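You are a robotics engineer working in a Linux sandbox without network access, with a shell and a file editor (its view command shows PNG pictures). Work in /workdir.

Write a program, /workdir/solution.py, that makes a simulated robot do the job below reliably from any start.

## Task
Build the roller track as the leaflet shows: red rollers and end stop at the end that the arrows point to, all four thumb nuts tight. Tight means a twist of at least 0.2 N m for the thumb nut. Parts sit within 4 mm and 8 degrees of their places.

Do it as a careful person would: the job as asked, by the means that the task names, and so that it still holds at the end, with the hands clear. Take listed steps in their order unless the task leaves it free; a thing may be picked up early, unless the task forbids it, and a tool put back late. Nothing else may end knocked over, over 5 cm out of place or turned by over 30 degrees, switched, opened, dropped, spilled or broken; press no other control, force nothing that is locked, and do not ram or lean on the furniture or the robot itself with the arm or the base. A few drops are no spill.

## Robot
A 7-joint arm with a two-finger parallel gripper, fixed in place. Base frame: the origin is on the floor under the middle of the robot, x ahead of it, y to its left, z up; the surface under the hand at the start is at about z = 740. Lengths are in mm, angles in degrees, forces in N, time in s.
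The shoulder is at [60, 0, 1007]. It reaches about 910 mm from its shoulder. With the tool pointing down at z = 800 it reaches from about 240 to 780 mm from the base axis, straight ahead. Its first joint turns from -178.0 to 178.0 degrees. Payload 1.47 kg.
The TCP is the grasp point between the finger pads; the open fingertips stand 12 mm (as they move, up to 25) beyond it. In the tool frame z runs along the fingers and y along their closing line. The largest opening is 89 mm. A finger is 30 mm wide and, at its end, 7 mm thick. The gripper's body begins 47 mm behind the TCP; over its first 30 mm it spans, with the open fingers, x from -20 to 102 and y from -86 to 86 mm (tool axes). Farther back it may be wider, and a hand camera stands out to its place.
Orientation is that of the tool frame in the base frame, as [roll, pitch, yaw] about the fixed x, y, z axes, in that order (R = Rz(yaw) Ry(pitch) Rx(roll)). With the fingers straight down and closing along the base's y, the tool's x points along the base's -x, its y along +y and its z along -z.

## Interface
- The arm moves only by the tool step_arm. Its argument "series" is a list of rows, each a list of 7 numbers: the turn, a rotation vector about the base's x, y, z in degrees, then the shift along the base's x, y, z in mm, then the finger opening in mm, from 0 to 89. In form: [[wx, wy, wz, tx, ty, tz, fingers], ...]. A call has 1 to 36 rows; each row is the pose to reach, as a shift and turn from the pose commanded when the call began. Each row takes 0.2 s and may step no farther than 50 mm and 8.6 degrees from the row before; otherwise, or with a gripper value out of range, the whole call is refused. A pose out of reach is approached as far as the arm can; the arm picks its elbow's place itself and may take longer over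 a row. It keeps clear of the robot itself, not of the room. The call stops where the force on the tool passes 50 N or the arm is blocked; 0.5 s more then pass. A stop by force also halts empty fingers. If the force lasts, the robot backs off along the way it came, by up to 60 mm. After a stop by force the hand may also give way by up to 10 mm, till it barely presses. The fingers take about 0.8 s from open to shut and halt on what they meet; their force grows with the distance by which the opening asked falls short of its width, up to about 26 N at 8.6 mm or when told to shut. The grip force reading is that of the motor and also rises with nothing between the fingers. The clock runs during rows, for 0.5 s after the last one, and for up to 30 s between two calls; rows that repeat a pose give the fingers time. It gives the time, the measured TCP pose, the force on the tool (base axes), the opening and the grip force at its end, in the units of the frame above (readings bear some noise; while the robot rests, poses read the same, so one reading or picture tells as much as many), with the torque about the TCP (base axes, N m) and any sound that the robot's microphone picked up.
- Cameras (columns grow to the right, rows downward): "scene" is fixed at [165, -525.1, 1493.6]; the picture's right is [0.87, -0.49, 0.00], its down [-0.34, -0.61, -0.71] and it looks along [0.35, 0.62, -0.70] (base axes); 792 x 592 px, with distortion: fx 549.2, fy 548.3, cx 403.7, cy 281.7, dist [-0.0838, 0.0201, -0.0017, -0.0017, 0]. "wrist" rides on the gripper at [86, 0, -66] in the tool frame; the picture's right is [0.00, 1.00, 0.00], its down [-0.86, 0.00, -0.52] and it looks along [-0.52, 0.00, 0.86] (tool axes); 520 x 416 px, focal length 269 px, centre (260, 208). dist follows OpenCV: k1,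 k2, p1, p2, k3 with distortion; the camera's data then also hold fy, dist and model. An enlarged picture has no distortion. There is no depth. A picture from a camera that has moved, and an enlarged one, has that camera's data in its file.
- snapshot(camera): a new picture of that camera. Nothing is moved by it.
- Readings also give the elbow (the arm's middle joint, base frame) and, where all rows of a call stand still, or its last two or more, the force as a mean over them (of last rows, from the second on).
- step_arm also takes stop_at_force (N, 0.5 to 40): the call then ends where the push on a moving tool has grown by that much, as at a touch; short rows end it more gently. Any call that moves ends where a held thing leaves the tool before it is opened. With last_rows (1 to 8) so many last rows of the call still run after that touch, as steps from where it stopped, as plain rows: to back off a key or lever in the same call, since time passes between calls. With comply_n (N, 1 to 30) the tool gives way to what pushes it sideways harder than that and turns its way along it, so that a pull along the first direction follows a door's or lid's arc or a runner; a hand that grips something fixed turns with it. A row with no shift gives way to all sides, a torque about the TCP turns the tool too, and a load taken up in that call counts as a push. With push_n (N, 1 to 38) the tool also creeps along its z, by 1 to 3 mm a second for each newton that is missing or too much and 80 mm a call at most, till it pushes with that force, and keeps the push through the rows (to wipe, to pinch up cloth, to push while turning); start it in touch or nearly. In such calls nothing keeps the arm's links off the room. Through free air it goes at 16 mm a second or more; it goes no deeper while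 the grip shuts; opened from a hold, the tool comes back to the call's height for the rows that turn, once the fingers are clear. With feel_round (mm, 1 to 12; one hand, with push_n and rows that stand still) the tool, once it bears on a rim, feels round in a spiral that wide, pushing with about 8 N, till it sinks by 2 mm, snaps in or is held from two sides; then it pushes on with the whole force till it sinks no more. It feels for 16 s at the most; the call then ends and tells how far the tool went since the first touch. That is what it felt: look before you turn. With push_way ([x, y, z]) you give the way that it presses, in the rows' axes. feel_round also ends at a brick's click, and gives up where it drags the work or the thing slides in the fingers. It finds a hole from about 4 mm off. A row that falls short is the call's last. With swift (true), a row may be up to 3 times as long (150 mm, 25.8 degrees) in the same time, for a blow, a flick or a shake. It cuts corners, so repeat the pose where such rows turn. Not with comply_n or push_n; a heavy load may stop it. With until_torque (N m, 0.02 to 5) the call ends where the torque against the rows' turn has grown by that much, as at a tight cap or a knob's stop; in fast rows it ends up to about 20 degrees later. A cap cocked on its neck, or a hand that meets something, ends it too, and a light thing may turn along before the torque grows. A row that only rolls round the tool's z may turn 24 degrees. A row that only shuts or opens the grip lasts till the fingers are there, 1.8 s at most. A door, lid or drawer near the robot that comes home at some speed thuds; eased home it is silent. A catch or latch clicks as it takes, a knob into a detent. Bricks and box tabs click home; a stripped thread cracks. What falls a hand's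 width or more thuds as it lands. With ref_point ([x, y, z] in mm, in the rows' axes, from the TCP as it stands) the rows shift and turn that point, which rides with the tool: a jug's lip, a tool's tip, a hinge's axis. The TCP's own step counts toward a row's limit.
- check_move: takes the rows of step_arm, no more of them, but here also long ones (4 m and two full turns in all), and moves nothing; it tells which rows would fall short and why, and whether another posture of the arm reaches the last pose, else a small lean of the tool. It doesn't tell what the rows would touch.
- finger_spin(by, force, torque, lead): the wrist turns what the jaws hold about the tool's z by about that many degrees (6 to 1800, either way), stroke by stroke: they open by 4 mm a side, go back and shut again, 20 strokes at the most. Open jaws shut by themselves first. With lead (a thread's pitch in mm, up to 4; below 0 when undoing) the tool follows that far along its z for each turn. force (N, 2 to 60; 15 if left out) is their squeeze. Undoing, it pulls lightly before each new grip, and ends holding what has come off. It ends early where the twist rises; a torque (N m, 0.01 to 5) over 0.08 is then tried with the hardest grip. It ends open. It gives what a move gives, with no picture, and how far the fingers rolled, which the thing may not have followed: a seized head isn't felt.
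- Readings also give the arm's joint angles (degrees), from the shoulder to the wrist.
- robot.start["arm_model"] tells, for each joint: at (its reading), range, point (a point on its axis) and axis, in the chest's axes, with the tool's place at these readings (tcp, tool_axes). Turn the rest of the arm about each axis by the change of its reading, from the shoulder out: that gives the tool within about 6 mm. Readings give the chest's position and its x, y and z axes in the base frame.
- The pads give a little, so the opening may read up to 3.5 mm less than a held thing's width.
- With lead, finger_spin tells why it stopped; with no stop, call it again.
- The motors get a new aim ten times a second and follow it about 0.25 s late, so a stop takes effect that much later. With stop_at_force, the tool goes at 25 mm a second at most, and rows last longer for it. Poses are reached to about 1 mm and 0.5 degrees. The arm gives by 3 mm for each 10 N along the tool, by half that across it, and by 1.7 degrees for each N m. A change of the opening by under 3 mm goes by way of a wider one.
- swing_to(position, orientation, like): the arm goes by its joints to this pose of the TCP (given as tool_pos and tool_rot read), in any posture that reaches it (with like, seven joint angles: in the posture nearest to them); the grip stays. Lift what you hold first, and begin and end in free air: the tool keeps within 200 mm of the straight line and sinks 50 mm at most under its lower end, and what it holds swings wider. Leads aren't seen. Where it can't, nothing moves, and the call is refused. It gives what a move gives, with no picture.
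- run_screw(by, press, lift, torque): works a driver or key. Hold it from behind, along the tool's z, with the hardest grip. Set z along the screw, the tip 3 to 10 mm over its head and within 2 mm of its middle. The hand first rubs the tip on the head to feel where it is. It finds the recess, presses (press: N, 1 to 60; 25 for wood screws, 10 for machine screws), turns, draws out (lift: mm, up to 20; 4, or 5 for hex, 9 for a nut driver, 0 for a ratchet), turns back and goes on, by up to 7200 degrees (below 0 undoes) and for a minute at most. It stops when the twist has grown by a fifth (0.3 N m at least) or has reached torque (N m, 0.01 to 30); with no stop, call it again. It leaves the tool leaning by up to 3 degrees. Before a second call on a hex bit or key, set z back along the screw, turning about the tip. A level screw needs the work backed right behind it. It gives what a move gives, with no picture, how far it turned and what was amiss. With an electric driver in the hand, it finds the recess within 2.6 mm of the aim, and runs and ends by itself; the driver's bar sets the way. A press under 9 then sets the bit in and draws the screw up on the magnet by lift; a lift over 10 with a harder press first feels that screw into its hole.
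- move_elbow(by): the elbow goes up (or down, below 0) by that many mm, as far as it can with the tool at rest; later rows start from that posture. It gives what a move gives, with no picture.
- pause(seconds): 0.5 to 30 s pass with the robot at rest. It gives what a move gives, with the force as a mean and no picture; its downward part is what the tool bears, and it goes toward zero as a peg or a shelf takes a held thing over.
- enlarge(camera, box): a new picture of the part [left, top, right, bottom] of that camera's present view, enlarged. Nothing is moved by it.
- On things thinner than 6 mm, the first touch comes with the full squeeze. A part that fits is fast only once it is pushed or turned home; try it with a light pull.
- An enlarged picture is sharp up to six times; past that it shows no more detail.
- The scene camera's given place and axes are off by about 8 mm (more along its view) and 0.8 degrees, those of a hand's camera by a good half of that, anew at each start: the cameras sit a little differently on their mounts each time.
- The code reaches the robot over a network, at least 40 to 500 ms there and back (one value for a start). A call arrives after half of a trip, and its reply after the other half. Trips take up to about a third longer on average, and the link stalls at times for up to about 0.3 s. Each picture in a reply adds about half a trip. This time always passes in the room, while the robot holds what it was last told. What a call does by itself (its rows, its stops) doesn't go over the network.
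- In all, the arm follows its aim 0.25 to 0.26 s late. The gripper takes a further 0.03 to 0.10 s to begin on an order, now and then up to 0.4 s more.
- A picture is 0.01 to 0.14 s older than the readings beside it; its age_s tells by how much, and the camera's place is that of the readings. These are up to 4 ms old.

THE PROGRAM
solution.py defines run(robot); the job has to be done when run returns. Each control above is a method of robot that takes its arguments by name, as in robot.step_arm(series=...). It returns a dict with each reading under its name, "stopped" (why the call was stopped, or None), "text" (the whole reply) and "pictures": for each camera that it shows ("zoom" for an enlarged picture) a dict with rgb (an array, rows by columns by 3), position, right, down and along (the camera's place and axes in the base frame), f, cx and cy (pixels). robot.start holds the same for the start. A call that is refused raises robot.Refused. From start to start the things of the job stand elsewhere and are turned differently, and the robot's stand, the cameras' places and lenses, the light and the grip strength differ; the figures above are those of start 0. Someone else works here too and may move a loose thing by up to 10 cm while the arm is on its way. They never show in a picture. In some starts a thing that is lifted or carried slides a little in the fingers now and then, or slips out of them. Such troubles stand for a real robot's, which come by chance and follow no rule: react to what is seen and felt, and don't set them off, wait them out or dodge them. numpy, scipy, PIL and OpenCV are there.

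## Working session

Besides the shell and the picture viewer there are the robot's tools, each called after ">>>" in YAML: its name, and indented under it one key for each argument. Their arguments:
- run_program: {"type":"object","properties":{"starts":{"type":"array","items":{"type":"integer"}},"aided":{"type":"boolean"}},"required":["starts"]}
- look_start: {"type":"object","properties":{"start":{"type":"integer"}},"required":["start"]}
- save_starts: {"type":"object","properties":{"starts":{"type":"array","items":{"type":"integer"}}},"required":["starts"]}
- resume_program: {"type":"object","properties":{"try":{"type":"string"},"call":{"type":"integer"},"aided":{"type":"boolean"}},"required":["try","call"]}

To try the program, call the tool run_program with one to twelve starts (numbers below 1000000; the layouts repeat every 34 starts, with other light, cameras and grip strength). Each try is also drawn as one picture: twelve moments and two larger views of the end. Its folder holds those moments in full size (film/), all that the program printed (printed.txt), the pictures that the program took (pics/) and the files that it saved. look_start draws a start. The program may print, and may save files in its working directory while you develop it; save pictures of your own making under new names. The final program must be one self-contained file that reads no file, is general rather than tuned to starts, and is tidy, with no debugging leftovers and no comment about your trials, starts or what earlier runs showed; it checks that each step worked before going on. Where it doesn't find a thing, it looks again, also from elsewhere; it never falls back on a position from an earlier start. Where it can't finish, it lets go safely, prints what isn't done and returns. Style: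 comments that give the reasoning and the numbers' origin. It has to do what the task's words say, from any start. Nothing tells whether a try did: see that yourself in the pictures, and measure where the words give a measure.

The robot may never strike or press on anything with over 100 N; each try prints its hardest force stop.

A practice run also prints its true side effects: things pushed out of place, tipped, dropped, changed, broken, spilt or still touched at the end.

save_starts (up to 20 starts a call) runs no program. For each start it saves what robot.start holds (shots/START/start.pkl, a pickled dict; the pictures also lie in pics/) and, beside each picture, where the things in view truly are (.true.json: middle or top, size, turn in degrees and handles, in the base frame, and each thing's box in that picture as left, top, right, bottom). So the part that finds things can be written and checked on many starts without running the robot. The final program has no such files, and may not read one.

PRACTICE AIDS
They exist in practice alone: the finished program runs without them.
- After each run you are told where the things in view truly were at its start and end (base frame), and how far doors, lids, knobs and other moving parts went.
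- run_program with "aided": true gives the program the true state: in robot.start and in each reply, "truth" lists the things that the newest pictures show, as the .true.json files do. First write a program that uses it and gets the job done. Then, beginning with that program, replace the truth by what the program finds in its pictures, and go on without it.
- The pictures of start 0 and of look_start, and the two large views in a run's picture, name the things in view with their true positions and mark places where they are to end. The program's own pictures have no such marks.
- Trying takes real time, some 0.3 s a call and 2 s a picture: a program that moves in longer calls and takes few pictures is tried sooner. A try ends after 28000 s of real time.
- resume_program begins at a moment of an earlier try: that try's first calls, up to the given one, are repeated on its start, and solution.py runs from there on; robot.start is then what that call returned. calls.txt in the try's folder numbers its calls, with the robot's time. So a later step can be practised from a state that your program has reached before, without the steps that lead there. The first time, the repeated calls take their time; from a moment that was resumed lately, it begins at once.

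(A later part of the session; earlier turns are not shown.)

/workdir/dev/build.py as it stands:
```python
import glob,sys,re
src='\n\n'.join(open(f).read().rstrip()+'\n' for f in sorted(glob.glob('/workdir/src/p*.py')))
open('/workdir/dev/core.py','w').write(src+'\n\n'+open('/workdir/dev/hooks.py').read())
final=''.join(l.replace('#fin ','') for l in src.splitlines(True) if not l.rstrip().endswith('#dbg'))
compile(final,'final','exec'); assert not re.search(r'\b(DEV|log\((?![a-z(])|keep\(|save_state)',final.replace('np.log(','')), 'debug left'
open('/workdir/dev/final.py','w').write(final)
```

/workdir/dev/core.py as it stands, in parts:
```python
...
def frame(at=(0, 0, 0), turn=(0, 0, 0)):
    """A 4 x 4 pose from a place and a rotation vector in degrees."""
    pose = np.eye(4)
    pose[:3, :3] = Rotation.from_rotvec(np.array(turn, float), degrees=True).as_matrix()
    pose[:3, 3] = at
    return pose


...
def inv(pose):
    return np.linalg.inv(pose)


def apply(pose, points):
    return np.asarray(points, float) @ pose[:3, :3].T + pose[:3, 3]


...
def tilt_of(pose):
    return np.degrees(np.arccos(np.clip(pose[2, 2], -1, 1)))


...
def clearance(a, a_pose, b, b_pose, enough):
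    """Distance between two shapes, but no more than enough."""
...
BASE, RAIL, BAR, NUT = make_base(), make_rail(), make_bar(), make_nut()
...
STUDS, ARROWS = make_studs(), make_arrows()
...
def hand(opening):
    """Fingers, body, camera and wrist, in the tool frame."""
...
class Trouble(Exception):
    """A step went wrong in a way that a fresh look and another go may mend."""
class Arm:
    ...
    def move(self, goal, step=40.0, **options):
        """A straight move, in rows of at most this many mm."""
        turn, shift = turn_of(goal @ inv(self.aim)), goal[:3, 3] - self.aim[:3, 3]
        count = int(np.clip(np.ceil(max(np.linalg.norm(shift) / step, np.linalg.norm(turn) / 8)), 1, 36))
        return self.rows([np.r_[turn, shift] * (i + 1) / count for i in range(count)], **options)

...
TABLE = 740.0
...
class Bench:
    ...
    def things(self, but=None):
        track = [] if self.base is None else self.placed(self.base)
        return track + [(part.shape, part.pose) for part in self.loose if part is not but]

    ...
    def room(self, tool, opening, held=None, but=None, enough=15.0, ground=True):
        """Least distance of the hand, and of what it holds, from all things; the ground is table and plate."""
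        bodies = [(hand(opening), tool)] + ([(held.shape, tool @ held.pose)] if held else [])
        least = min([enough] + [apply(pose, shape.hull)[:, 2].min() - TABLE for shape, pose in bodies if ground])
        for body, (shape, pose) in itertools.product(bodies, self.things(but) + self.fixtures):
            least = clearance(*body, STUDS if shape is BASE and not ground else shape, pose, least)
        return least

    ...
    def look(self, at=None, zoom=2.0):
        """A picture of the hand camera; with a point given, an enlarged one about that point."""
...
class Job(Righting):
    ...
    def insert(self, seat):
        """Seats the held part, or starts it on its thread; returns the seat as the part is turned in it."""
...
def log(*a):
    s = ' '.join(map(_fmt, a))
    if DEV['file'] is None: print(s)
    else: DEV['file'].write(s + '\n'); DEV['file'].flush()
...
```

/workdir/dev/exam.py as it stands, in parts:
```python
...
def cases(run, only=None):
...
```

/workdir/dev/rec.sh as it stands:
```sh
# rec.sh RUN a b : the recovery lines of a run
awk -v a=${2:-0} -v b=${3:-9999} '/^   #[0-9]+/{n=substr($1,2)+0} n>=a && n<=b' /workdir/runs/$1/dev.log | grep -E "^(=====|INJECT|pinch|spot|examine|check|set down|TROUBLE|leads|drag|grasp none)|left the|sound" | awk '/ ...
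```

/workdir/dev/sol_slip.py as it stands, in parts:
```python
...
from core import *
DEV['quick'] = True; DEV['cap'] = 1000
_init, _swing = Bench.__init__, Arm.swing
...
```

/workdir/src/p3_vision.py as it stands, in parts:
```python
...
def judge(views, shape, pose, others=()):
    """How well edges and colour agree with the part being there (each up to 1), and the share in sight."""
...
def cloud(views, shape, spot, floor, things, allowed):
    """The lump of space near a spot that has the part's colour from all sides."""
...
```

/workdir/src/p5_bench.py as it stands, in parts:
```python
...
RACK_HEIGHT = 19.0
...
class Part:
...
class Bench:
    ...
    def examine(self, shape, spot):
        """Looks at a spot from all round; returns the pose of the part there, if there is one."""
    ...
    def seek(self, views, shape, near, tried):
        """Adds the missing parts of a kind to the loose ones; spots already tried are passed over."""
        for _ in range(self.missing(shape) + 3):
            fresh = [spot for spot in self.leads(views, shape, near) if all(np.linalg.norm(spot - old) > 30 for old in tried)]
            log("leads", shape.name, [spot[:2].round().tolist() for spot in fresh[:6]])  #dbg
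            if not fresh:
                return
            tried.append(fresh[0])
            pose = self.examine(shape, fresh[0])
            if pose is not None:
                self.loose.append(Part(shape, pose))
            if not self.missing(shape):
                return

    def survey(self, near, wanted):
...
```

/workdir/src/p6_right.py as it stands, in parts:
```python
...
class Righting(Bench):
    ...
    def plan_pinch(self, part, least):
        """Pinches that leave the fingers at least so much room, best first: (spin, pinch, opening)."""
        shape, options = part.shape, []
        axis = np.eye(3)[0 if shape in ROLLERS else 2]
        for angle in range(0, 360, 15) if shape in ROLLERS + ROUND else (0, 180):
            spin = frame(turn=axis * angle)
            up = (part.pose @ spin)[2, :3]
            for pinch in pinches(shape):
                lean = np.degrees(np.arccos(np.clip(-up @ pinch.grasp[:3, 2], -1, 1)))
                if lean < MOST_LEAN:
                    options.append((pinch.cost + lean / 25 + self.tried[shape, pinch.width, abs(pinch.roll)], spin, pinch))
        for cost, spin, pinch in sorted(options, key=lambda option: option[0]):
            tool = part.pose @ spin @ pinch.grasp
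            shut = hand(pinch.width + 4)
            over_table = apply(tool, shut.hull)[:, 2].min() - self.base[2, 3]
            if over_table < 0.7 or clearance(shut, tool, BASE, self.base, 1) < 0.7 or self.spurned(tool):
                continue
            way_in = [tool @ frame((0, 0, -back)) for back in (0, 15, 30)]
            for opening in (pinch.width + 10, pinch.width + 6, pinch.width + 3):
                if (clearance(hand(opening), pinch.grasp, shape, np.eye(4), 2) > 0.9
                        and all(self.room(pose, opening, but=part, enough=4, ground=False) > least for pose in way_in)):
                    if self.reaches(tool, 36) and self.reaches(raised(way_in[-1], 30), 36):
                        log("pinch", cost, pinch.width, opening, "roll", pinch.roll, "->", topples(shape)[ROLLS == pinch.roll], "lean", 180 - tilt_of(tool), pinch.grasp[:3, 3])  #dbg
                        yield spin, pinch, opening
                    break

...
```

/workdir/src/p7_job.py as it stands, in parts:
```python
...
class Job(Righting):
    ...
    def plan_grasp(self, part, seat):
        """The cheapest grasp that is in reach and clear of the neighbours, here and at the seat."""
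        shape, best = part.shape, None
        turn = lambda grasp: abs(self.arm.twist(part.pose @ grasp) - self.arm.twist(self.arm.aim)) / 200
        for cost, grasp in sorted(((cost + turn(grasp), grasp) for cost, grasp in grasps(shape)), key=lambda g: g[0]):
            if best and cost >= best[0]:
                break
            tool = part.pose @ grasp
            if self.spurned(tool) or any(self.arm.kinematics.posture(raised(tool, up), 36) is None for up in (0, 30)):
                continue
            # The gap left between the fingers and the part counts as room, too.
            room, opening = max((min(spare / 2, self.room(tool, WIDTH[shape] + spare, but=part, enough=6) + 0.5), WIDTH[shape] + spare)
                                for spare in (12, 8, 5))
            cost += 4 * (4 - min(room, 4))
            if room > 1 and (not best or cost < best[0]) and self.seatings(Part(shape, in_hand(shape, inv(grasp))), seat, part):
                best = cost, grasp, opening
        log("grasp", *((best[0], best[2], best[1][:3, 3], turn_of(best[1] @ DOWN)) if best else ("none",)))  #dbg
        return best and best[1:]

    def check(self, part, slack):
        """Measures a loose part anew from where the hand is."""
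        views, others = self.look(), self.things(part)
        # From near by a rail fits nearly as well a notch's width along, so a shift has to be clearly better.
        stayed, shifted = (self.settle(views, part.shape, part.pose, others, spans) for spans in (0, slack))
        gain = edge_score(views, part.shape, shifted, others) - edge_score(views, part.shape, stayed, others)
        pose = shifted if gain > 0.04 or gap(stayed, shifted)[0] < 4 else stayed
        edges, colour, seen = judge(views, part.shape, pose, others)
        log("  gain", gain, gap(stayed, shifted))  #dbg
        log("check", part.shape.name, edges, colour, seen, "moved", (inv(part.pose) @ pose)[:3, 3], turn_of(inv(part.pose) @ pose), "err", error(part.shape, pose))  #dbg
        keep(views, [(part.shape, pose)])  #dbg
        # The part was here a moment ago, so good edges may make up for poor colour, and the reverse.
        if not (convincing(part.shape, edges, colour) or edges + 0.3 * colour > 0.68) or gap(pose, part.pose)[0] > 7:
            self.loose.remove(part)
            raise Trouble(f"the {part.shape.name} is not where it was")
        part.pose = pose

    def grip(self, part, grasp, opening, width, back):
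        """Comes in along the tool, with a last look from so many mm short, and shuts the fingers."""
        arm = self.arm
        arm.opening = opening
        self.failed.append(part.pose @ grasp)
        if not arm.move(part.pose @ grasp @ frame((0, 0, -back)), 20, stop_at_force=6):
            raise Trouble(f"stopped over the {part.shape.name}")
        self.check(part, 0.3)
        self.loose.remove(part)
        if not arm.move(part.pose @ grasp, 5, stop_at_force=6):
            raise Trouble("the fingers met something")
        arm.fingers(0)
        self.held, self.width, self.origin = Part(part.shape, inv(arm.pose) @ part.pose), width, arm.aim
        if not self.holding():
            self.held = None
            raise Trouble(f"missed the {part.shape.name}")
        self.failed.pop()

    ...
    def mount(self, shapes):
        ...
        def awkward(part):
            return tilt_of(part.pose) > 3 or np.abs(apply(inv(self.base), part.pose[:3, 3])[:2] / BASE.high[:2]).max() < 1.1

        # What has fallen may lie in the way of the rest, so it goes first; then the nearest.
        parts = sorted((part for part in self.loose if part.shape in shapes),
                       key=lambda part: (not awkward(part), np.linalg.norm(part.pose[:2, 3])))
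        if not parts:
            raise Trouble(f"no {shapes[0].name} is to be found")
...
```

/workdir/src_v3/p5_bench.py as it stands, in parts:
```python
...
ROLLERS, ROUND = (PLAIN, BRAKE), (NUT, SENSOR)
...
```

```bash
cd /workdir && cat > /tmp/l.py <<'E'
import sys; sys.path.insert(0,'/workdir/dev')
from exam import *
for n,job,shape,spot,views in cases('030_start171',[52]):
    others=job.things()
    lump=cloud(views,shape,spot,TABLE,others+[(ARROWS,job.base)],job.over_table)
    print([(s.name) for s,_ in others if s is RAIL])
    im=np.full((700,1300,3),255,'u1')
    for z0,c in ((741,(255,0,0)),(771,(0,160,0))):
        for p in lump[(lump[:,2]>z0+8)&(lump[:,2]<z0+12)]:
            cv2.circle(im,(int((p[0]-480)*3)+(z0>750)*3,int((300-p[1])*3)),2,c,-1)
    for p in lump: cv2.circle(im,(int((p[0]-480)*3),int(690-(p[2]-740)*2)),1,(0,0,0),-1)
    cv2.imwrite('/tmp/z.png',im)
    for r in (8,10,12,14,18):
        random = np.random.default_rng(0)
        some = random.choice(lump, 1500)
        a, b = random.choice(some, (2, 600))
        ways = (b - a) / (np.linalg.norm(b - a, axis=1, keepdims=True) + 1e-9)
        near = np.linalg.norm(np.cross(some - a[:, None], ways[:, None]), axis=2) < r
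        i=near.sum(1).argmax(); first = near[i]; j=(near & ~first).sum(1).argmax()
        print(r,first.mean(),(near[j]&~first).mean(),some[first].mean(0),np.degrees(np.arctan(ways[i][1]/ways[i][0])),some[near[j]].mean(0),np.degrees(np.arctan(ways[j][1]/ways[j][0])))
E
python3 /tmp/l.py
```

```text
[]
8 1.0 0.0 [677.4  210.54 770.52] nan [667.66 209.25 757.99] -2.3859440303888126
10 1.0 0.0 [677.4  210.54 770.52] nan [666.89 209.35 757.76] -2.3859440303888126
12 1.0 0.0 [677.4  210.54 770.52] nan [668.42 209.36 757.68] -2.3859440303888126
14 1.0 0.0 [677.4  210.54 770.52] nan [669.09 209.29 757.82] -2.3859440303888126
18 1.0 0.0 [677.4  210.54 770.52] nan [670.41 209.59 757.7 ] -2.3859440303888126/tmp/l.py:20: RuntimeWarning: invalid value encountered in scalar divide
  print(r,first.mean(),(near[j]&~first).mean(),some[first].mean(0),np.degrees(np.arctan(ways[i][1]/ways[i][0])),some[near[j]].mean(0),np.degrees(np.arctan(ways[j][1]/ways[j][0])))
```

View /tmp/z.png

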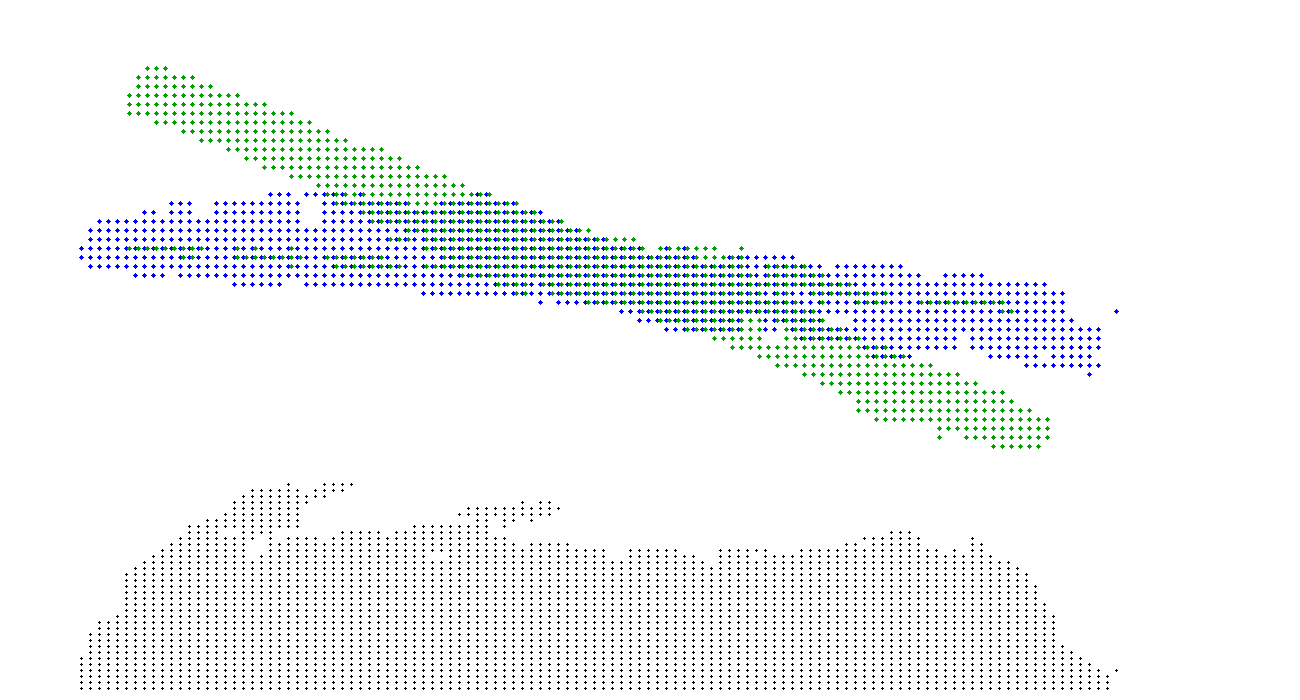

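```bash
cd /workdir && python3 - <<'E'
def sub(f,a,b):
    s=open(f).read(); assert s.count(a)==1,(f,a,s.count(a)); open(f,'w').write(s.replace(a,b))
sub('src/p3_vision.py','''    random = np.random.default_rng(0)
    some = random.choice(lump, 1500)
    a, b = random.choice(some, (2, 600))
    ways = (b - a) / (np.linalg.norm(b - a, axis=1, keepdims=True) + 1e-9)
    near = np.linalg.norm(np.cross(some - a[:, None], ways[:, None]), axis=2) < radius
''','''    some = np.random.default_rng(0).permutation(lump)[:1500]
    ways = np.diff(some, axis=0)
    ways /= np.linalg.norm(ways, axis=1, keepdims=True)
    near = np.linalg.norm(np.cross(some - some[1:, None], ways[:, None]), axis=2) < radius
''')
E
python3 dev/build.py; OMP_NUM_THREADS=1 python3 dev/exam.py 030_start171:52:92:132:172 2>&1 | cut -c1-900
```

```text
  lumps [21142, 631, 602]
  fits [(1, -118, -118, 0.2), (91, -183, -153, 0.16), (179, -121, -121, 0.17), (89, -156, -156, 0.16), (90, -153, -153, 0.15), (120, -159, -138, 0.17), (111, -166, -126, 0.18), (105, -205, -155, 0.15), (120, -217, -165, 0.14), (149, -151, -114, 0.18), (177, -158, -132, 0.15), (133, -221, -168, 0.13), (179, 257, 257, 0.58), (0, 340, 340, 0.58), (92, 52, 65, 0.36), (89, 59, 73, 0.37), (93, 3, 3, 0.3), (0, 340, 340, 0.58), (179, 257, 257, 0.58), (9, 173, 204, 0.47), (10, 172, 202, 0.47), (92, 52, 65, 0.36), (31, 26, 30, 0.33), (119, 66, 77, 0.37), (89, 115, 115, 0.4), (179, 65, 65, 0.37), (91, 22, 22, 0.32), (90, 53, 67, 0.36), (1, 25, 25, 0.32), (0, 478, 598, 0.8), (180, 324, 405, 0.73), (89, 185, 231, 0.5), (1, 479, 598, 0.8), (177, 285, 356, 0.7), (11, 221, 326, 0.57), (23, 148, 218, 0.48)]
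030_start171 52 notched rail 21142 (0.80 0.98 1.00) [672.55 214.11 769.97] tilt 0.46 [-0.5 -0.  -0.1  0.7  0. ] 21.2s
  lumps [21064, 646, 576]
  fits [(1, -142, -142, 0.18), (178, -125, -104, 0.18), (92, -159, -159, 0.15), (92, -176, -147, 0.16), (91, -206, -172, 0.13), (100, -157, -136, 0.17), (117, -148, -129, 0.18), (91, -149, -124, 0.17), (104, -207, -157, 0.15), (127, -218, -166, 0.14), (82, -223, -169, 0.15), (29, -181, -137, 0.18), (0, 348, 348, 0.59), (180, 266, 266, 0.58), (92, 49, 61, 0.35), (90, 47, 58, 0.35), (93, 1, 1, 0.3), (180, 266, 266, 0.58), (0, 348, 348, 0.59), (9, 179, 210, 0.48), (6, 225, 264, 0.52), (170, 92, 109, 0.42), (28, 49, 58, 0.35), (31, 55, 64, 0.35), (89, 115, 115, 0.4), (179, 61, 61, 0.37), (90, 21, 21, 0.32), (89, 50, 62, 0.35), (1, 25, 25, 0.32), (180, 324, 405, 0.73), (0, 480, 600, 0.8), (90, 189, 236, 0.5), (5, 317, 466, 0.69), (174, 166, 244, 0.56), (8, 258, 379, 0.62), (177, 279, 349, 0.69)]
030_start171 92 notched rail 21064 (0.80 0.99 1.00) [672.49 214.12 769.61] tilt 0.40 [-0.5  0.  -0.5  0.7  0. ] 23.9s
  lumps [20900, 623, 587]
  fits [(90, -129, -129, 0.19), (1, -137, -137, 0.19), (87, -206, -172, 0.15), (179, -121, -121, 0.17), (91, -222, -185, 0.13), (104, -189, -143, 0.17), (117, -153, -133, 0.18), (14, -122, -93, 0.22), (105, -212, -160, 0.15), (2, -195, -163, 0.16), (120, -221, -167, 0.14), (29, -218, -165, 0.16), (179, 260, 260, 0.58), (1, 332, 332, 0.58), (91, 55, 68, 0.36), (90, 48, 60, 0.36), (92, 7, 9, 0.31), (179, 260, 260, 0.58), (9, 164, 193, 0.46), (1, 331, 331, 0.58), (93, -62, -51, 0.25), (27, 8, 11, 0.31), (11, 80, 118, 0.4), (119, 55, 65, 0.36), (89, 144, 144, 0.42), (179, 72, 72, 0.38), (91, 51, 51, 0.35), (90, 49, 61, 0.35), (1, 23, 23, 0.32), (0, 479, 598, 0.8), (180, 328, 411, 0.73), (1, 473, 591, 0.79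), (90, 134, 167, 0.44), (169, 109, 161, 0.47), (0, 463, 579, 0.79), (16, 173, 254, 0.51)]
030_start171 132 notched rail 20900 (0.80 0.99 1.00) [672.62 214.07 769.97] tilt 0.28 [-0.4  0.  -0.1  0.7  0. ] 24.4s
  lumps [20412, 662, 581]
  fits [(90, -140, -140, 0.17), (88, -221, -184, 0.14), (3, -138, -138, 0.19), (178, -123, -123, 0.17), (91, -218, -182, 0.13), (106, -184, -139, 0.17), (117, -154, -134, 0.18), (92, -148, -123, 0.19), (109, -192, -145, 0.17), (123, -223, -169, 0.13), (150, -162, -122, 0.17), (15, -172, -130, 0.19), (179, 255, 255, 0.57), (1, 337, 337, 0.58), (91, 60, 75, 0.37), (90, 54, 68, 0.36), (91, 11, 11, 0.31), (179, 255, 255, 0.57), (1, 337, 337, 0.58), (28, 42, 49, 0.34), (168, 87, 102, 0.41), (91, 52, 52, 0.35), (169, 78, 91, 0.4), (9, 87, 128, 0.41), (90, 143, 143, 0.42), (180, 52, 52, 0.36), (91, 26, 26, 0.32), (90, 53, 67, 0.36), (0, 11, 11, 0.31), (0, 480, 600, 0.8), (180, 329, 411, 0.74), (4, 420, 526, 0.76), (0, 480, 599, 0.8), (15, 196, 289, 0.54), (90, 176, 220, 0.49), (30, 75, 110, 0.39)]
030_start171 172 notched rail 20412 (0.80 0.99 1.00) [672.78 214.16 770.08] tilt 0.23 [-0.2  0.1 -0.   0.7  0. ] 24.0s
```

```bash
cd /workdir && python3 - <<'E'
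def sub(f,a,b):
    s=open(f).read(); assert s.count(a)==1,(f,a,s.count(a)); open(f,'w').write(s.replace(a,b))
sub('src/p5_bench.py','''            tried.append(fresh[0])
            pose = self.examine(shape, fresh[0])
            if pose is not None:
                self.loose.append(Part(shape, pose))
''','''            pose = self.examine(shape, fresh[0])
            if pose is None:
                tried.append(fresh[0])
            else:
                self.loose.append(Part(shape, pose))
''')
sub('src/p7_job.py','''            return tilt_of(part.pose) > 3 or np.abs(apply(inv(self.base), part.pose[:3, 3])[:2] / BASE.high[:2]).max() < 1.1

        # What has fallen may lie in the way of the rest, so it goes first; then the nearest.
        parts = sorted((part for part in self.loose if part.shape in shapes),
                       key=lambda part: (not awkward(part), np.linalg.norm(part.pose[:2, 3])))
''','''            place = apply(inv(self.base), part.pose[:3, 3])
            return (tilt_of(part.pose) > 3 or np.abs(place[:2] / BASE.high[:2]).max() < 1.1
                    or place[2] > 6 + RACK_HEIGHT * (part.shape in ROLLERS))

        def rank(part):
            """What has fallen may lie on the rest, so it goes first, from the top down; then the nearest."""
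            middle = apply(part.pose, (part.shape.low + part.shape.high) / 2)
            return -middle[2] if awkward(part) else np.linalg.norm(middle[:2])

        parts = sorted((part for part in self.loose if part.shape in shapes), key=rank)
''')
E
python3 dev/build.py
for s in 170 173 175 176 178 179 180 181 182; do echo "## $s"; grep -E "^(INJECT|TROUBLE|pinch|drag|examine)" runs/030_start$s/dev.log | awk '/^INJECT/{printf "\n  I:%s%s ",$2,$3} /^TROUBLE/{$1="";printf "T[%s] ",$0} /^pinch/{p++; printf "p"} /^drag/{printf "DRAG "} /^examine/{ if ($NF=="nothing") printf "x0 "; else printf "x "}'; echo; done | cut -c1-420
```

```text
## 170

  I:notchedrail T[ stopped on the way 32] x x px 
  I:guidebar T[ stopped on the way 294] x x px 
  I:thumbnut T[ stopped on the way 470] x x px px 
  I:endstop T[ stopped on the way 659] x 
## 173
T[ met something over the seat 40] x 
  I:notchedrail T[ stopped on the way 81] x px 
  I:guidebar T[ stopped on the way 329] x 
  I:thumbnut T[ stopped on the way 451] x px 
  I:traysensor T[ stopped on the way 574] x px 
## 175

  I:notchedrail T[ stopped on the way 50] x pT[ the fingers met something 84] x pT[ the fingers met something 119] x pT[ the fingers met something 153] x pT[ the fingers met something 187] x pT[ the fingers met something 221] x pT[ the fingers met something 255] x px px 
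  I:guidebar T[ stopped on the way 541] x px 
  I:thumbnut T[ stopped on the way 627] x px 
  I:traysensor T[ stopped on the way 793] x pT[ the fingers met something 827] x px px 
## 176

  I:notchedrail T[ stopped on the way 49] x px 
  I:guidebar T[ stopped on the way 298] x pT[ stopped on the way 336] x px 
  I:thumbnut T[ stopped on the way 463] x pT[ the thumb nut is not where it was 496] x pT[ the thumb nut is not where it was 529] x pT[ the thumb nut is not where it was 562] x px px 
  I:traysensor T[ stopped on the way 715] x px T[ stopped on the way 801] x 
## 178

  I:notchedrail T[ stopped on the way 31] x px px 
  I:guidebar T[ stopped on the way 326] x 
  I:thumbnut T[ stopped on the way 405] x px T[ stopped on the way up 511] x 
  I:traysensor T[ stopped on the way 591] x px 
## 179

  I:notchedrail T[ stopped on the way 57] x 
  I:guidebar T[ stopped on the way 275] x px T[ stopped on the way up 436] x 
  I:thumbnut T[ stopped on the way 479] x px 
  I:endstop T[ stopped on the way 610] x px 
## 180
T[ the notched rail is not where it was 25] x 
  I:notchedrail T[ stopped on the way 66] x 
  I:guidebar T[ stopped on the way 304] x 
  I:thumbnut T[ stopped on the way 403] x px px 
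  I:traysensor T[ stopped on the way 577] x px px 
## 181

  I:notchedrail T[ stopped on the way 32] x 
  I:guidebar T[ stopped on the way 252] x px ppppppppppppppppppppppppppppppppppppppppppppppppppppppppppppppppppppppppppppppppppppppppppppppppppppppppppppppppppppppppppppppppppppppppppppppppppppppppppppppppppppppppppppppppppppppppppppppppppppppppppppppppppppppppppppppppppppppppppppppppppppppppppppppppppppppppppppppppppppppppppppppppppppppppppppppppppppppppppppppppppppppppppppppppppppppppppppppppppppppppppppppppppppppp
  I:thumbnut T[ stopped on the way 458] x 
  I:endstop T[ stopped on the way 573] x T[ stopped on the way 612] x px px 
## 182

  I:notchedrail T[ stopped on the way 58] x 
  I:guidebar T[ stopped on the way 261] x px 
  I:thumbnut T[ stopped on the way 386] x pT[ stopped on the way up 423] x px T[ the thumb nut is not where it was 506] x 
  I:endstop T[ stopped on the way 620] x pT[ stopped on the way 663] x px px 
```

```bash
cd /workdir && awk '/^   #[0-9]+/{n=substr($1,2)+0} n>=66 && n<=84' runs/030_start175/dev.log | grep -v confirm | cut -c1-200 | tail -22; bash dev/rec.sh 030_start175 84 300 150 | grep -v "^leads\|^spot"; ls runs/030_start175/fit | head -20
```

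```text
travel 80 0 [578.6   57.04 983.11] 120.00
   #69 swing  t 129.60 [578.2, 57.3, 982.8] [-180.0, 3.8, 120.0] F [0.6, -0.4, -0.8] g 88.80 0.00
  fits [(179, 334, 334, 0.75), (1, 273, 273, 0.56), (84, 75, 110, 0.46), (96, 62, 91, 0.45), (96, -14, -10, 0.29), (179, 334, 334, 0.75), (179, 334, 334, 0.75), (1, 273, 273, 0.56), (171, 230, 270, 0.
examine notched rail [630.83 -33.42 765.  ] 4 7454 0.75 0.95 [626.26 -31.21 779.74] 179.46 [  0.1   0.8  -0.2   0.2 180. ]
travel 80 0 [609.08  14.19 969.24] -90.00
   #72 swing  t 145.30 [608.8, 13.7, 968.7] [180.0, -21.0, -89.8] F [-0.1, -0.8, -0.2] g 88.80 0.10
travel 80 0 [ 612.88 -125.75  969.24] -90.00
   #75 swing  t 147.80 [612.9, -125.8, 969.4] [179.9, -20.9, -90.0] F [0.4, -0.3, 0.5] g 88.80 0.30
travel 80 0 [606.15 -73.81 969.24] 60.00
   #78 swing  t 153.70 [605.8, -73.9, 969.1] [-179.9, -21.3, 59.9] F [-0.9, -0.4, 0.0] g 88.80 0.10
inspect 0.58 [-0.1  0.4  0.7 -0.3  0. ]
seated notched rail 0.52 0.99 [-0.3   0.39  0.42] [ 0.   -0.05  0.39] err [0.3 0.2 1.1 0.1 0. ]
===== 1 notched rail 80 tilt 180.00 [-33.87  16.37  39.42]
pinch 11.57 18 21 roll -129 -> [-90] lean 0.00 [ -0.     0.   -11.13]
spot [560. 190. 740.] 1.69 lean 51.00 12
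travel 80 0 [626.26 -31.21 832.3 ] -87.83
   #81 swing  t 161.80 [626.7, -31.0, 831.9] [-179.9, -0.1, -87.7] F [0.0, -0.6, 0.3] g 88.80 0.00
   #82 step_ [0.0, 0.0, 0.0, 0.0, 0.0, -11.0, 21.0] t 163.90 [626.2, -31.8, 820.9] [-180.0, 0.0, -87.7] F [-0.2, -1.2, -0.4] g 20.50 0.10
  gain 0.00 (0.00 0.00)
check notched rail 0.78 1.00 0.83 moved [ 0.2  -0.05  0.01] [ 0.   -0.    0.02] err [  0.2   1.    0.3   0.2 180. ]
   #84 step_ [-0.0, -0.0, -0.0, -0.1, 0.2, -30.0, 21.0] t 166.80 [627.9, -31.6, 797.3] [-179.9, 0.0, -87.7] F [-0.2, 0.4, 0.6] g 20.50 0.10 stopped in row 7: the force 
TROUBLE the fingers met something 84
TROUBLE the fingers met something 84
examine notched rail [630.23 -41.67 765.  ] 4 7799 0.74 0.96 [626.91 -31.22 779.74] 179.76 [ -0.1   0.8  -0.2  -0.  180. ]
===== 1 notched rail 115 tilt 180.00 [-33.96  17.01  39.71]
pinch 12.14 18 21 roll -132 -> [-90] lean 10.00 [ -8.8    0.   -11.87]
check notched rail 0.77 1.00 0.83 moved [-0.08  0.07  0.05] [-0.    0.    0.01] err [ -0.    0.7   0.6  -0.  180. ]
TROUBLE the fingers met something 119
examine notched rail [630.31 -43.46 765.  ] 4 6914 0.74 0.95 [627.2  -31.1  779.44] 179.83 [  0.2  -0.1  -0.5  -0.1 180. ]
===== 1 notched rail 149 tilt 180.00 [-33.98  17.34  39.67]
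pinch 12.26 18 21 roll -135 -> [-90] lean 10.00 [ 12.74   0.   -11.17]
check notched rail 0.83 1.00 0.86 moved [ 0.02 -0.14  0.14] [ 0.  0. -0.] err [  0.3  -0.1   0.6  -0.1 180. ]
TROUBLE the fingers met something 153
examine notched rail [630.59 -42.39 765.  ] 4 7501 0.74 0.95 [627.21 -31.18 779.84] 179.65 [  0.1  -0.2  -0.1  -0.1 180. ]
===== 1 notched rail 183 tilt 180.00 [-34.01  17.37  39.82]
pinch 12.57 18 21 roll -129 -> [-90] lean 0.00 [  0.     0.   -11.13]
check notched rail 0.80 1.00 0.83 moved [0.04 0.54 0.12] [-0.    0.    0.01] err [  0.7  -0.1   0.7  -0.1 180. ]
TROUBLE the fingers met something 187
examine notched rail [630.67 -39.52 765.  ] 4 6504 0.75 0.94 [627.11 -31.08 779.76] 179.72 [  0.   -0.1  -0.1  -0.1 180. ]
===== 1 notched rail 217 tilt 180.00 [-33.96  17.24  39.77]
pinch 13.60 18 21 roll -129 -> [-90] lean 0.00 [  8.     0.   -11.13]
check notched rail 0.78 1.00 0.86 moved [0.15 0.39 0.13] [-0.    0.    0.02] err [  0.5   0.1   0.7  -0.1 180. ]
TROUBLE the fingers met something 221
examine notched rail [629.68 -28.14 765.  ] 4 5464 0.76 0.94 [627.92 -31.17 779.86] 179.79 [ -0.1  -0.2  -0.   -0.5 180. ]
===== 1 notched rail 251 tilt 180.00 [-33.93  17.92  39.87]
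pinch 12.53 18 21 roll -138 -> [-90] lean 10.00 [-20.62   0.    -9.78]
check notched rail 0.74 1.00 0.78 moved [0.35 0.3  0.06] [-0.    0.    0.02] err [  0.2   0.2   0.8  -0.5 180. ]
TROUBLE the fingers met something 255
examine notched rail [631.25 -44.86 765.  ] 4 6143 0.75 0.95 [628.53 -30.96 779.88] 179.83 [  0.5   0.   -0.   -0.5 180. ]
===== 1 notched rail 285 tilt 180.00 [-34.01  18.56  39.71]
pinch 13.68 18 21 roll -132 -> [-90] lean 20.00 [ -2.51   0.   -15.3 ]
check notched rail 0.81 1.00 0.81 moved [-0.21 -0.48  0.19] [-0.   -0.   -0.02] err [  0.   -0.2   0.6  -0.5 180. ]
set down 1.31 18.10
0023.jpg
0025.jpg
0031.jpg
0033.jpg
0038.jpg
0041.jpg
0043.jpg
0071.jpg
0080.jpg
0083.jpg
0106.jpg
0115.jpg
0118.jpg
0140.jpg
0149.jpg
0152.jpg
0174.jpg
0183.jpg
0186.jpg
0208.jpg
```

```bash
cd /workdir && bash dev/rec.sh 030_start176 463 620 150 | grep -v "^leads\|^spot"; echo; bash dev/rec.sh 030_start181 252 420 150 | grep -v "^leads" | uniq -w 5 -c | head -30; awk '/^   #[0-9]+/{n=substr($1,2)+0} n>=32 && n<=41' runs/030_start173/dev.log | cut -c1-220
```

```text
TROUBLE stopped on the way 463
examine thumb nut [542.75  25.   765.  ] 4 1171 0.61 1.00 [535.43  27.39 763.07] 87.91 [nan nan nan nan]
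===== 14 thumb nut 493 tilt 90.00 [-86.35 -74.35  22.43]
pinch 6.94 26 36 roll 66 -> [51] lean 0.00 [ 0.   21.02 -1.  ]
check thumb nut 0.00 0.00 0.00 moved [-0.  0.  0.] [0. 0. 0.] err [nan nan nan nan]
TROUBLE the thumb nut is not where it was 496
examine thumb nut [542.43  25.24 765.  ] 4 1327 0.62 1.00 [535.31  27.44 763.31] 88.54 [nan nan nan nan]
===== 14 thumb nut 526 tilt 90.00 [-86.39 -74.38  22.57]
pinch 8.79 26 36 roll 69 -> [51] lean 15.00 [ 0.   21.02 -5.  ]
check thumb nut 0.00 0.00 0.00 moved [-0.  0. -0.] [-0. -0. -0.] err [nan nan nan nan]
TROUBLE the thumb nut is not where it was 529
examine thumb nut [542.62  25.46 765.  ] 4 1189 0.62 1.00 [535.25  27.26 763.44] 88.97 [nan nan nan nan]
===== 14 thumb nut 559 tilt 90.00 [-86.3  -74.52  22.49]
pinch 9.28 26 36 roll 96 -> [90] lean 10.00 [ 0.   14.82 -7.86]
check thumb nut 0.53 0.00 0.00 moved [ 0.35 -0.01 -0.31] [-0. -0. -0.] err [nan nan nan nan]
TROUBLE the thumb nut is not where it was 562
examine thumb nut [543.06  25.59 765.  ] 4 1200 0.62 1.00 [535.27  27.37 763.23] 88.55 [nan nan nan nan]
===== 14 thumb nut 592 tilt 90.00 [-86.41 -74.59  22.36]
pinch 9.76 26 36 roll -90 -> [-90] lean 15.00 [  0.   -19.02  -5.  ]
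check thumb nut 0.73 0.94 1.00 moved [0.13 0.05 0.57] [-0. -0.  0.] err [nan nan nan nan]
set down 0.77 25.50
examine thumb nut [480.   200.   752.51] 4 950 0.65 0.96 [479.72 201.29 753.03] 90.77 [nan nan nan nan]
===== 14 thumb nut 619 tilt 90.00 [-255.09 -144.42   12.51]
pinch -1.12 26 36 roll 27 -> [0] lean 10.00 [ 0.   16.21 21.98]

      1 TROUBLE stopped on the way 252
      1 examine guide bar [759.17 212.66 765.  ] 4 4523 0.90 0.99 [695.66 242.75 769.45] 171.34 [-0.6  0.7 -9.4 -0.1  9. ]
      1 ===== 10 guide bar 282 tilt 171.34 [-282.48  -38.71   28.91]
      1 pinch 11.49 18 28 roll -138 -> [-90] lean 8.66 [ -0.     0.   -16.13]
      1 spot [640. 180. 740.] -4.16 lean 42.00 32
      1 check guide bar 0.88 0.98 0.81 moved [-0.39 -0.02 -0.11] [ 0.    0.   -0.02] err [-0.2  0.5 -9.3 -0.   9. ]
      1 set down -3.48 18.10
      1 examine guide bar [640.   180.   761.89] 4 4603 0.87 1.00 [640.36 185.29 749.31] 89.40 [ 0.4  0.3  0.5 -0.2 90. ]
      1 ===== 10 guide bar 310 tilt 90.00 [-221.15  -89.69    8.75]
    547 pinch -0.43 16 26 roll -39 -> [0] lean 0.00 [  0.   -25.06   8.  ]
      1 spot [630. 320. 740.] -169.16 lean 42.96 2
      1 check guide bar 0.04 0.00 0.81 moved [-0.54 -0.02  2.28] [ 0.   -1.45  0.  ] err [ 59.1 -43.    0.3   1.3  90. ]
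      1 TROUBLE the guide bar is not where it was 313
      1 examine guide bar [587.89 210.61 765.  ] 4 4692 0.87 1.00 [582.36 225.72 749.29] 90.26 [ 0.4 -0.2  0.2 -0.2 90. ]
      1 ===== 10 guide bar 343 tilt 90.00 [-257.39 -150.33    8.76]
    645 pinch -0.43 16 26 roll -39 -> [0] lean 0.00 [  0.   -25.06   8.  ]
      1 spot [630. 320. 740.] 10.83 lean 42.96 2
      1 check guide bar 0.90 1.00 0.80 moved [-0.42 -0.08  0.15] [-0.    0.02  0.  ] err [-0.  -0.4  0.2 -0.2 90. ]
      1 set down 0.45 16.10
      1 examine guide bar [630.  320.  746.5] 4 4668 0.89 0.99 [628.82 324.8  740.25] 0.28 [-0.2 -0.3  0.3 -0.2  0. ]
   #32 step_ [-0.1, 0.0, -0.1, 0.9, -0.8, -11.5, 0.0] t 60.90 [696.1, 140.7, 842.7] [179.9, -0.1, 99.8] F [-0.1, 0.2, -2.2] g 18.10 27.40
measure (0.79 0.98 0.76) slid [0.08 0.06 0.08] [-0.01 -0.07 -0.02] base 0.68 [ 0.03  0.18 -0.07] -0.02 err [-0.3  0.1  0.4 -0.2  0. ]
   #34 step_ [-0.1, -0.0, 0.0, -0.1, -0.0, -0.2, 0.0] t 62.10 [696.0, 140.7, 842.8] [179.9, -0.1, 99.8] F [-0.4, -0.8, -1.7] g 18.10 26.80
   #35 step_ [0.0, 0.0, 0.0, 0.0, 0.0, -63.0, 0.0] t 63.60 [696.3, 143.3, 837.4] [179.9, -0.1, 99.8] F [0.0, -0.2, -2.8] g 18.10 27.10 stopped in row 5: the force 
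lower 54.03 [0.0, -0.2, -2.8] [0.0, 0.0, 0.02] [  1.31   0.72 -54.03]
   #36 step_ [-0.0, -0.0, -0.0, 0.0, 0.0, 6.0, 0.0] t 64.40 [695.4, 142.2, 843.2] [179.9, -0.1, 99.8] F [0.5, 0.3, -2.1] g 18.10 27.00
travel 80 0 [695.88 141.74 853.  ] 99.79
   #37 step_ [-0.0, 0.0, -0.0, 0.0, 0.0, 10.4, 0.0] t 65.20 [694.9, 142.1, 852.9] [-180.0, -0.1, 99.8] F [0.4, 0.0, -3.2] g 18.10 27.20
   #38 swing  t 66.00 [695.3, 141.8, 852.8] [179.9, -0.1, 99.8] F [0.6, 0.8, -2.5] g 18.10 26.70
measure (0.78 1.00 0.76) slid [0.07 0.   0.09] [ 0.   -0.01 -0.01] base 0.69 [-0.18  0.08 -0.13] 0.01 err [-0.4 -0.1  0.5 -0.3  0. ]
   #40 step_ [-0.0, -0.0, 0.0, -0.0, -0.3, -10.8, 0.0] t 69.10 [694.1, 142.2, 841.7] [179.9, -0.1, 99.8] F [-0.3, -0.6, 0.2] g 0.00 20.30 stopped in row 2: the held thing left the tool; the commanded pose is now the meas
TROUBLE met something over the seat 40
   #41 step_ [0.0, 0.0, 0.0, 0.0, 0.0, 0.0, 4.0] t 71.30 [694.1, 142.2, 841.7] [179.9, -0.1, 99.8] F [0.3, -0.1, -1.0] g 4.10 0.10
```

```bash
cd /workdir && python3 - <<'E'
def sub(f,a,b):
    s=open(f).read(); assert s.count(a)==1,(f,a,s.count(a)); open(f,'w').write(s.replace(a,b))
sub('src/p6_right.py','''            for opening in (pinch.width + 10, pinch.width + 6, pinch.width + 3):
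                if (clearance(hand(opening), pinch.grasp, shape, np.eye(4), 2) > 0.9
                        and all(self.room(pose, opening, but=part, enough=4, ground=False) > least for pose in way_in)):
''','''            # The gap left between the fingers and the part counts as room, too.
            for opening in (pinch.width + spare for spare in (10, 6, 4, 3) if spare >= 2 * least):
                if (clearance(hand(opening), pinch.grasp, shape, np.eye(4), 2) > 0.9
                        and all(self.room(pose, opening, but=part, enough=4, ground=False) > least for pose in way_in)):
''')
sub('src/p7_job.py','''        views, others = self.look(), self.things(part)
        # From near by''','''        views, others = self.look(), self.things(part)
        if judge(views, part.shape, part.pose, others)[2] < 0.25:
            return  # it lies hidden behind something, so only the fingers can tell
        # From near by''')
sub('src/p7_job.py','''        if not arm.move(part.pose @ grasp, 5, stop_at_force=6):
            raise Trouble("the fingers met something")
''','''        # Picture and arm are each good to about 1 mm, so a narrow opening may land on the part's edge.
        for aside in (0, 1.2, -1.2):
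            if arm.move(part.pose @ grasp @ frame((0, aside, 0)), 5, stop_at_force=6):
                break
            log("met", aside, (inv(part.pose @ grasp) @ arm.pose)[:3, 3])  #dbg
            arm.move(arm.aim @ frame((0, 0, -8)))
        else:
            raise Trouble("the fingers met something")
''')
E
python3 dev/build.py; awk '/^   #[0-9]+/{n=substr($1,2)+0} n>=820 && n<=827' runs/030_start175/dev.log | cut -c1-200; bash dev/rec.sh 030_start175 793 900 150 | grep -v "^leads\|^spot"; bash dev/rec.sh 030_start182 380 520 150 | grep -v "^leads\|^spot"
```

```text
   #821 swing  t 1609.10 [604.9, -74.4, 969.0] [-179.8, -21.0, 60.0] F [0.3, -0.6, -0.7] g 89.10 0.20
inspect 0.64 [-0.5  0.4  0.1 -0.4  0. ]
seated sensor bridge 0.67 1.00 [-1.3  -1.18 -0.14] [ 0.    0.16 -0.64] err [-0.1  0.5 -0.2 -0.   0. ]
===== 17 tray sensor 823 tilt 136.71 [-115.09  -13.     58.63]
pinch 9.29 24 27 roll 105 -> [90] lean 16.71 [ 0.   13.01 -1.37]
spot [450. 260. 740.] 106.62 lean 15.00 23370
travel 100 0 [594.52  31.89 856.09] 90.83
   #824 swing  t 1641.60 [594.7, 32.2, 856.0] [-179.8, -16.7, 90.9] F [0.8, -0.2, 0.0] g 89.10 0.10
   #825 step_ [-0.0, 0.0, -0.0, 0.0, 0.0, -18.7, 27.0] t 1643.60 [595.0, 31.8, 837.8] [-179.8, -16.7, 90.9] F [0.7, 0.5, 0.3] g 26.60 0.10
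  gain 0.00 (0.00 0.00)
check tray sensor 0.75 0.44 1.00 moved [0.23 0.13 0.09] [-0. -0. -0.] err [ -0.3  -0.2   0.  -26.2 136. ]
   #827 step_ [-0.0, 0.0, -0.0, 0.1, 8.5, -28.7, 27.0] t 1646.60 [595.0, 38.7, 813.0] [-179.8, -16.7, 90.9] F [0.4, -0.2, 0.5] g 26.60 0.10 stopped in row 6: the force 
TROUBLE the fingers met something 827
TROUBLE stopped on the way 793
examine tray sensor [599.93  49.69 765.  ] 4 895 0.67 0.74 [594.27  49.05 798.71] 136.71 [ -0.6  -0.    0.  -26.2 136. ]
===== 17 tray sensor 823 tilt 136.71 [-115.09  -13.     58.63]
pinch 9.29 24 27 roll 105 -> [90] lean 16.71 [ 0.   13.01 -1.37]
check tray sensor 0.75 0.44 1.00 moved [0.23 0.13 0.09] [-0. -0. -0.] err [ -0.3  -0.2   0.  -26.2 136. ]
TROUBLE the fingers met something 827
examine tray sensor [599.68  49.08 765.  ] 4 889 0.67 0.74 [594.31  49.03 798.83] 136.90 [ -0.7  -0.    0.1 -26.7 136. ]
===== 17 tray sensor 857 tilt 136.90 [-115.    -13.15   58.8 ]
pinch 10.02 24 30 roll 102 -> [90] lean 16.90 [ 0.   14.74 -2.37]
check tray sensor 0.61 1.00 1.00 moved [-0.08  0.27  0.25] [-0.  0.  0.] err [ -0.7  -0.4   0.1 -26.7 136. ]
set down 2.52 24.30
examine tray sensor [480.   200.   757.58] 4 1004 0.63 1.00 [477.23 201.98 752.16] 90.05 [ 0.2  0.7  0.1 -0.4 90. ]
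===== 17 tray sensor 885 tilt 90.00 [-271.21 -125.84   11.72]
pinch -2.47 24 34 roll 9 -> [0] lean 30.00 [ 0.   19.27 26.51]
check tray sensor 0.83 0.67 1.00 moved [-0.05  0.09 -1.07] [-0. -0. -0.] err [-0.8  0.3 -0.2 -0.4 90. ]
set down -1.20 24.00
INJECT thumb nut 0.83 [719.05  -9.04 856.9 ] in base [ 22.96  15.26 116.68] 384
TROUBLE stopped on the way 386
examine thumb nut [715.35 -17.6  765.  ] 4 1252 0.73 0.93 [708.04  -9.68 777.86] 43.24 [nan nan nan nan]
===== 13 thumb nut 416 tilt 43.24 [25.32  4.64 37.64]
pinch -3.64 26 32 roll 6 -> [0] lean 33.24 [ 0.   11.2  28.44]
check thumb nut 0.80 1.00 1.00 moved [-0.06  0.12 -0.07] [-0.  0. -0.] err [nan nan nan nan]
   #423 step_ [-0.0, 0.0, 0.0, 0.0, 0.0, 31.9, 0.0] g 0.20 17.00 stopped in row 2: the held thing left the tool; the commanded pose is now the measure
TROUBLE stopped on the way up 423
examine thumb nut [717.19 -17.7  765.  ] 4 1233 0.73 0.93 [709.78  -9.75 777.89] 43.75 [nan nan nan nan]
===== 13 thumb nut 455 tilt 43.75 [25.18  6.32 37.67]
pinch -3.60 26 29 roll 0 -> [0] lean 43.75 [ 0.   12.   30.02]
check thumb nut 0.83 1.00 1.00 moved [ 0.02  0.18 -0.12] [-0. -0.  0.] err [nan nan nan nan]
set down 1.18 25.90
examine thumb nut [520. 220. 740.] 4 1050 0.82 1.00 [520.9  220.79 739.92] 0.98 [nan nan nan nan]
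TROUBLE the thumb nut is not where it was 506
```

```bash
cd /workdir && sed -e 's/    ks = \[.*/    ks = [rng.integers(2, 5), rng.integers(5, 8), rng.integers(8, 10)]; core.STEPS = core.STEPS[:2]/' -e "s/DEV\['cap'\] = 1000/DEV['cap'] = 750/" dev/sol_slip.py > dev/sol_slip_roll.py && grep -n "ks =" dev/sol_slip_roll.py && cp dev/sol_slip_roll.py solution.py
```

```text
28:    ks = [rng.integers(2, 5), rng.integers(5, 8), rng.integers(8, 10)]; core.STEPS = core.STEPS[:2]
```

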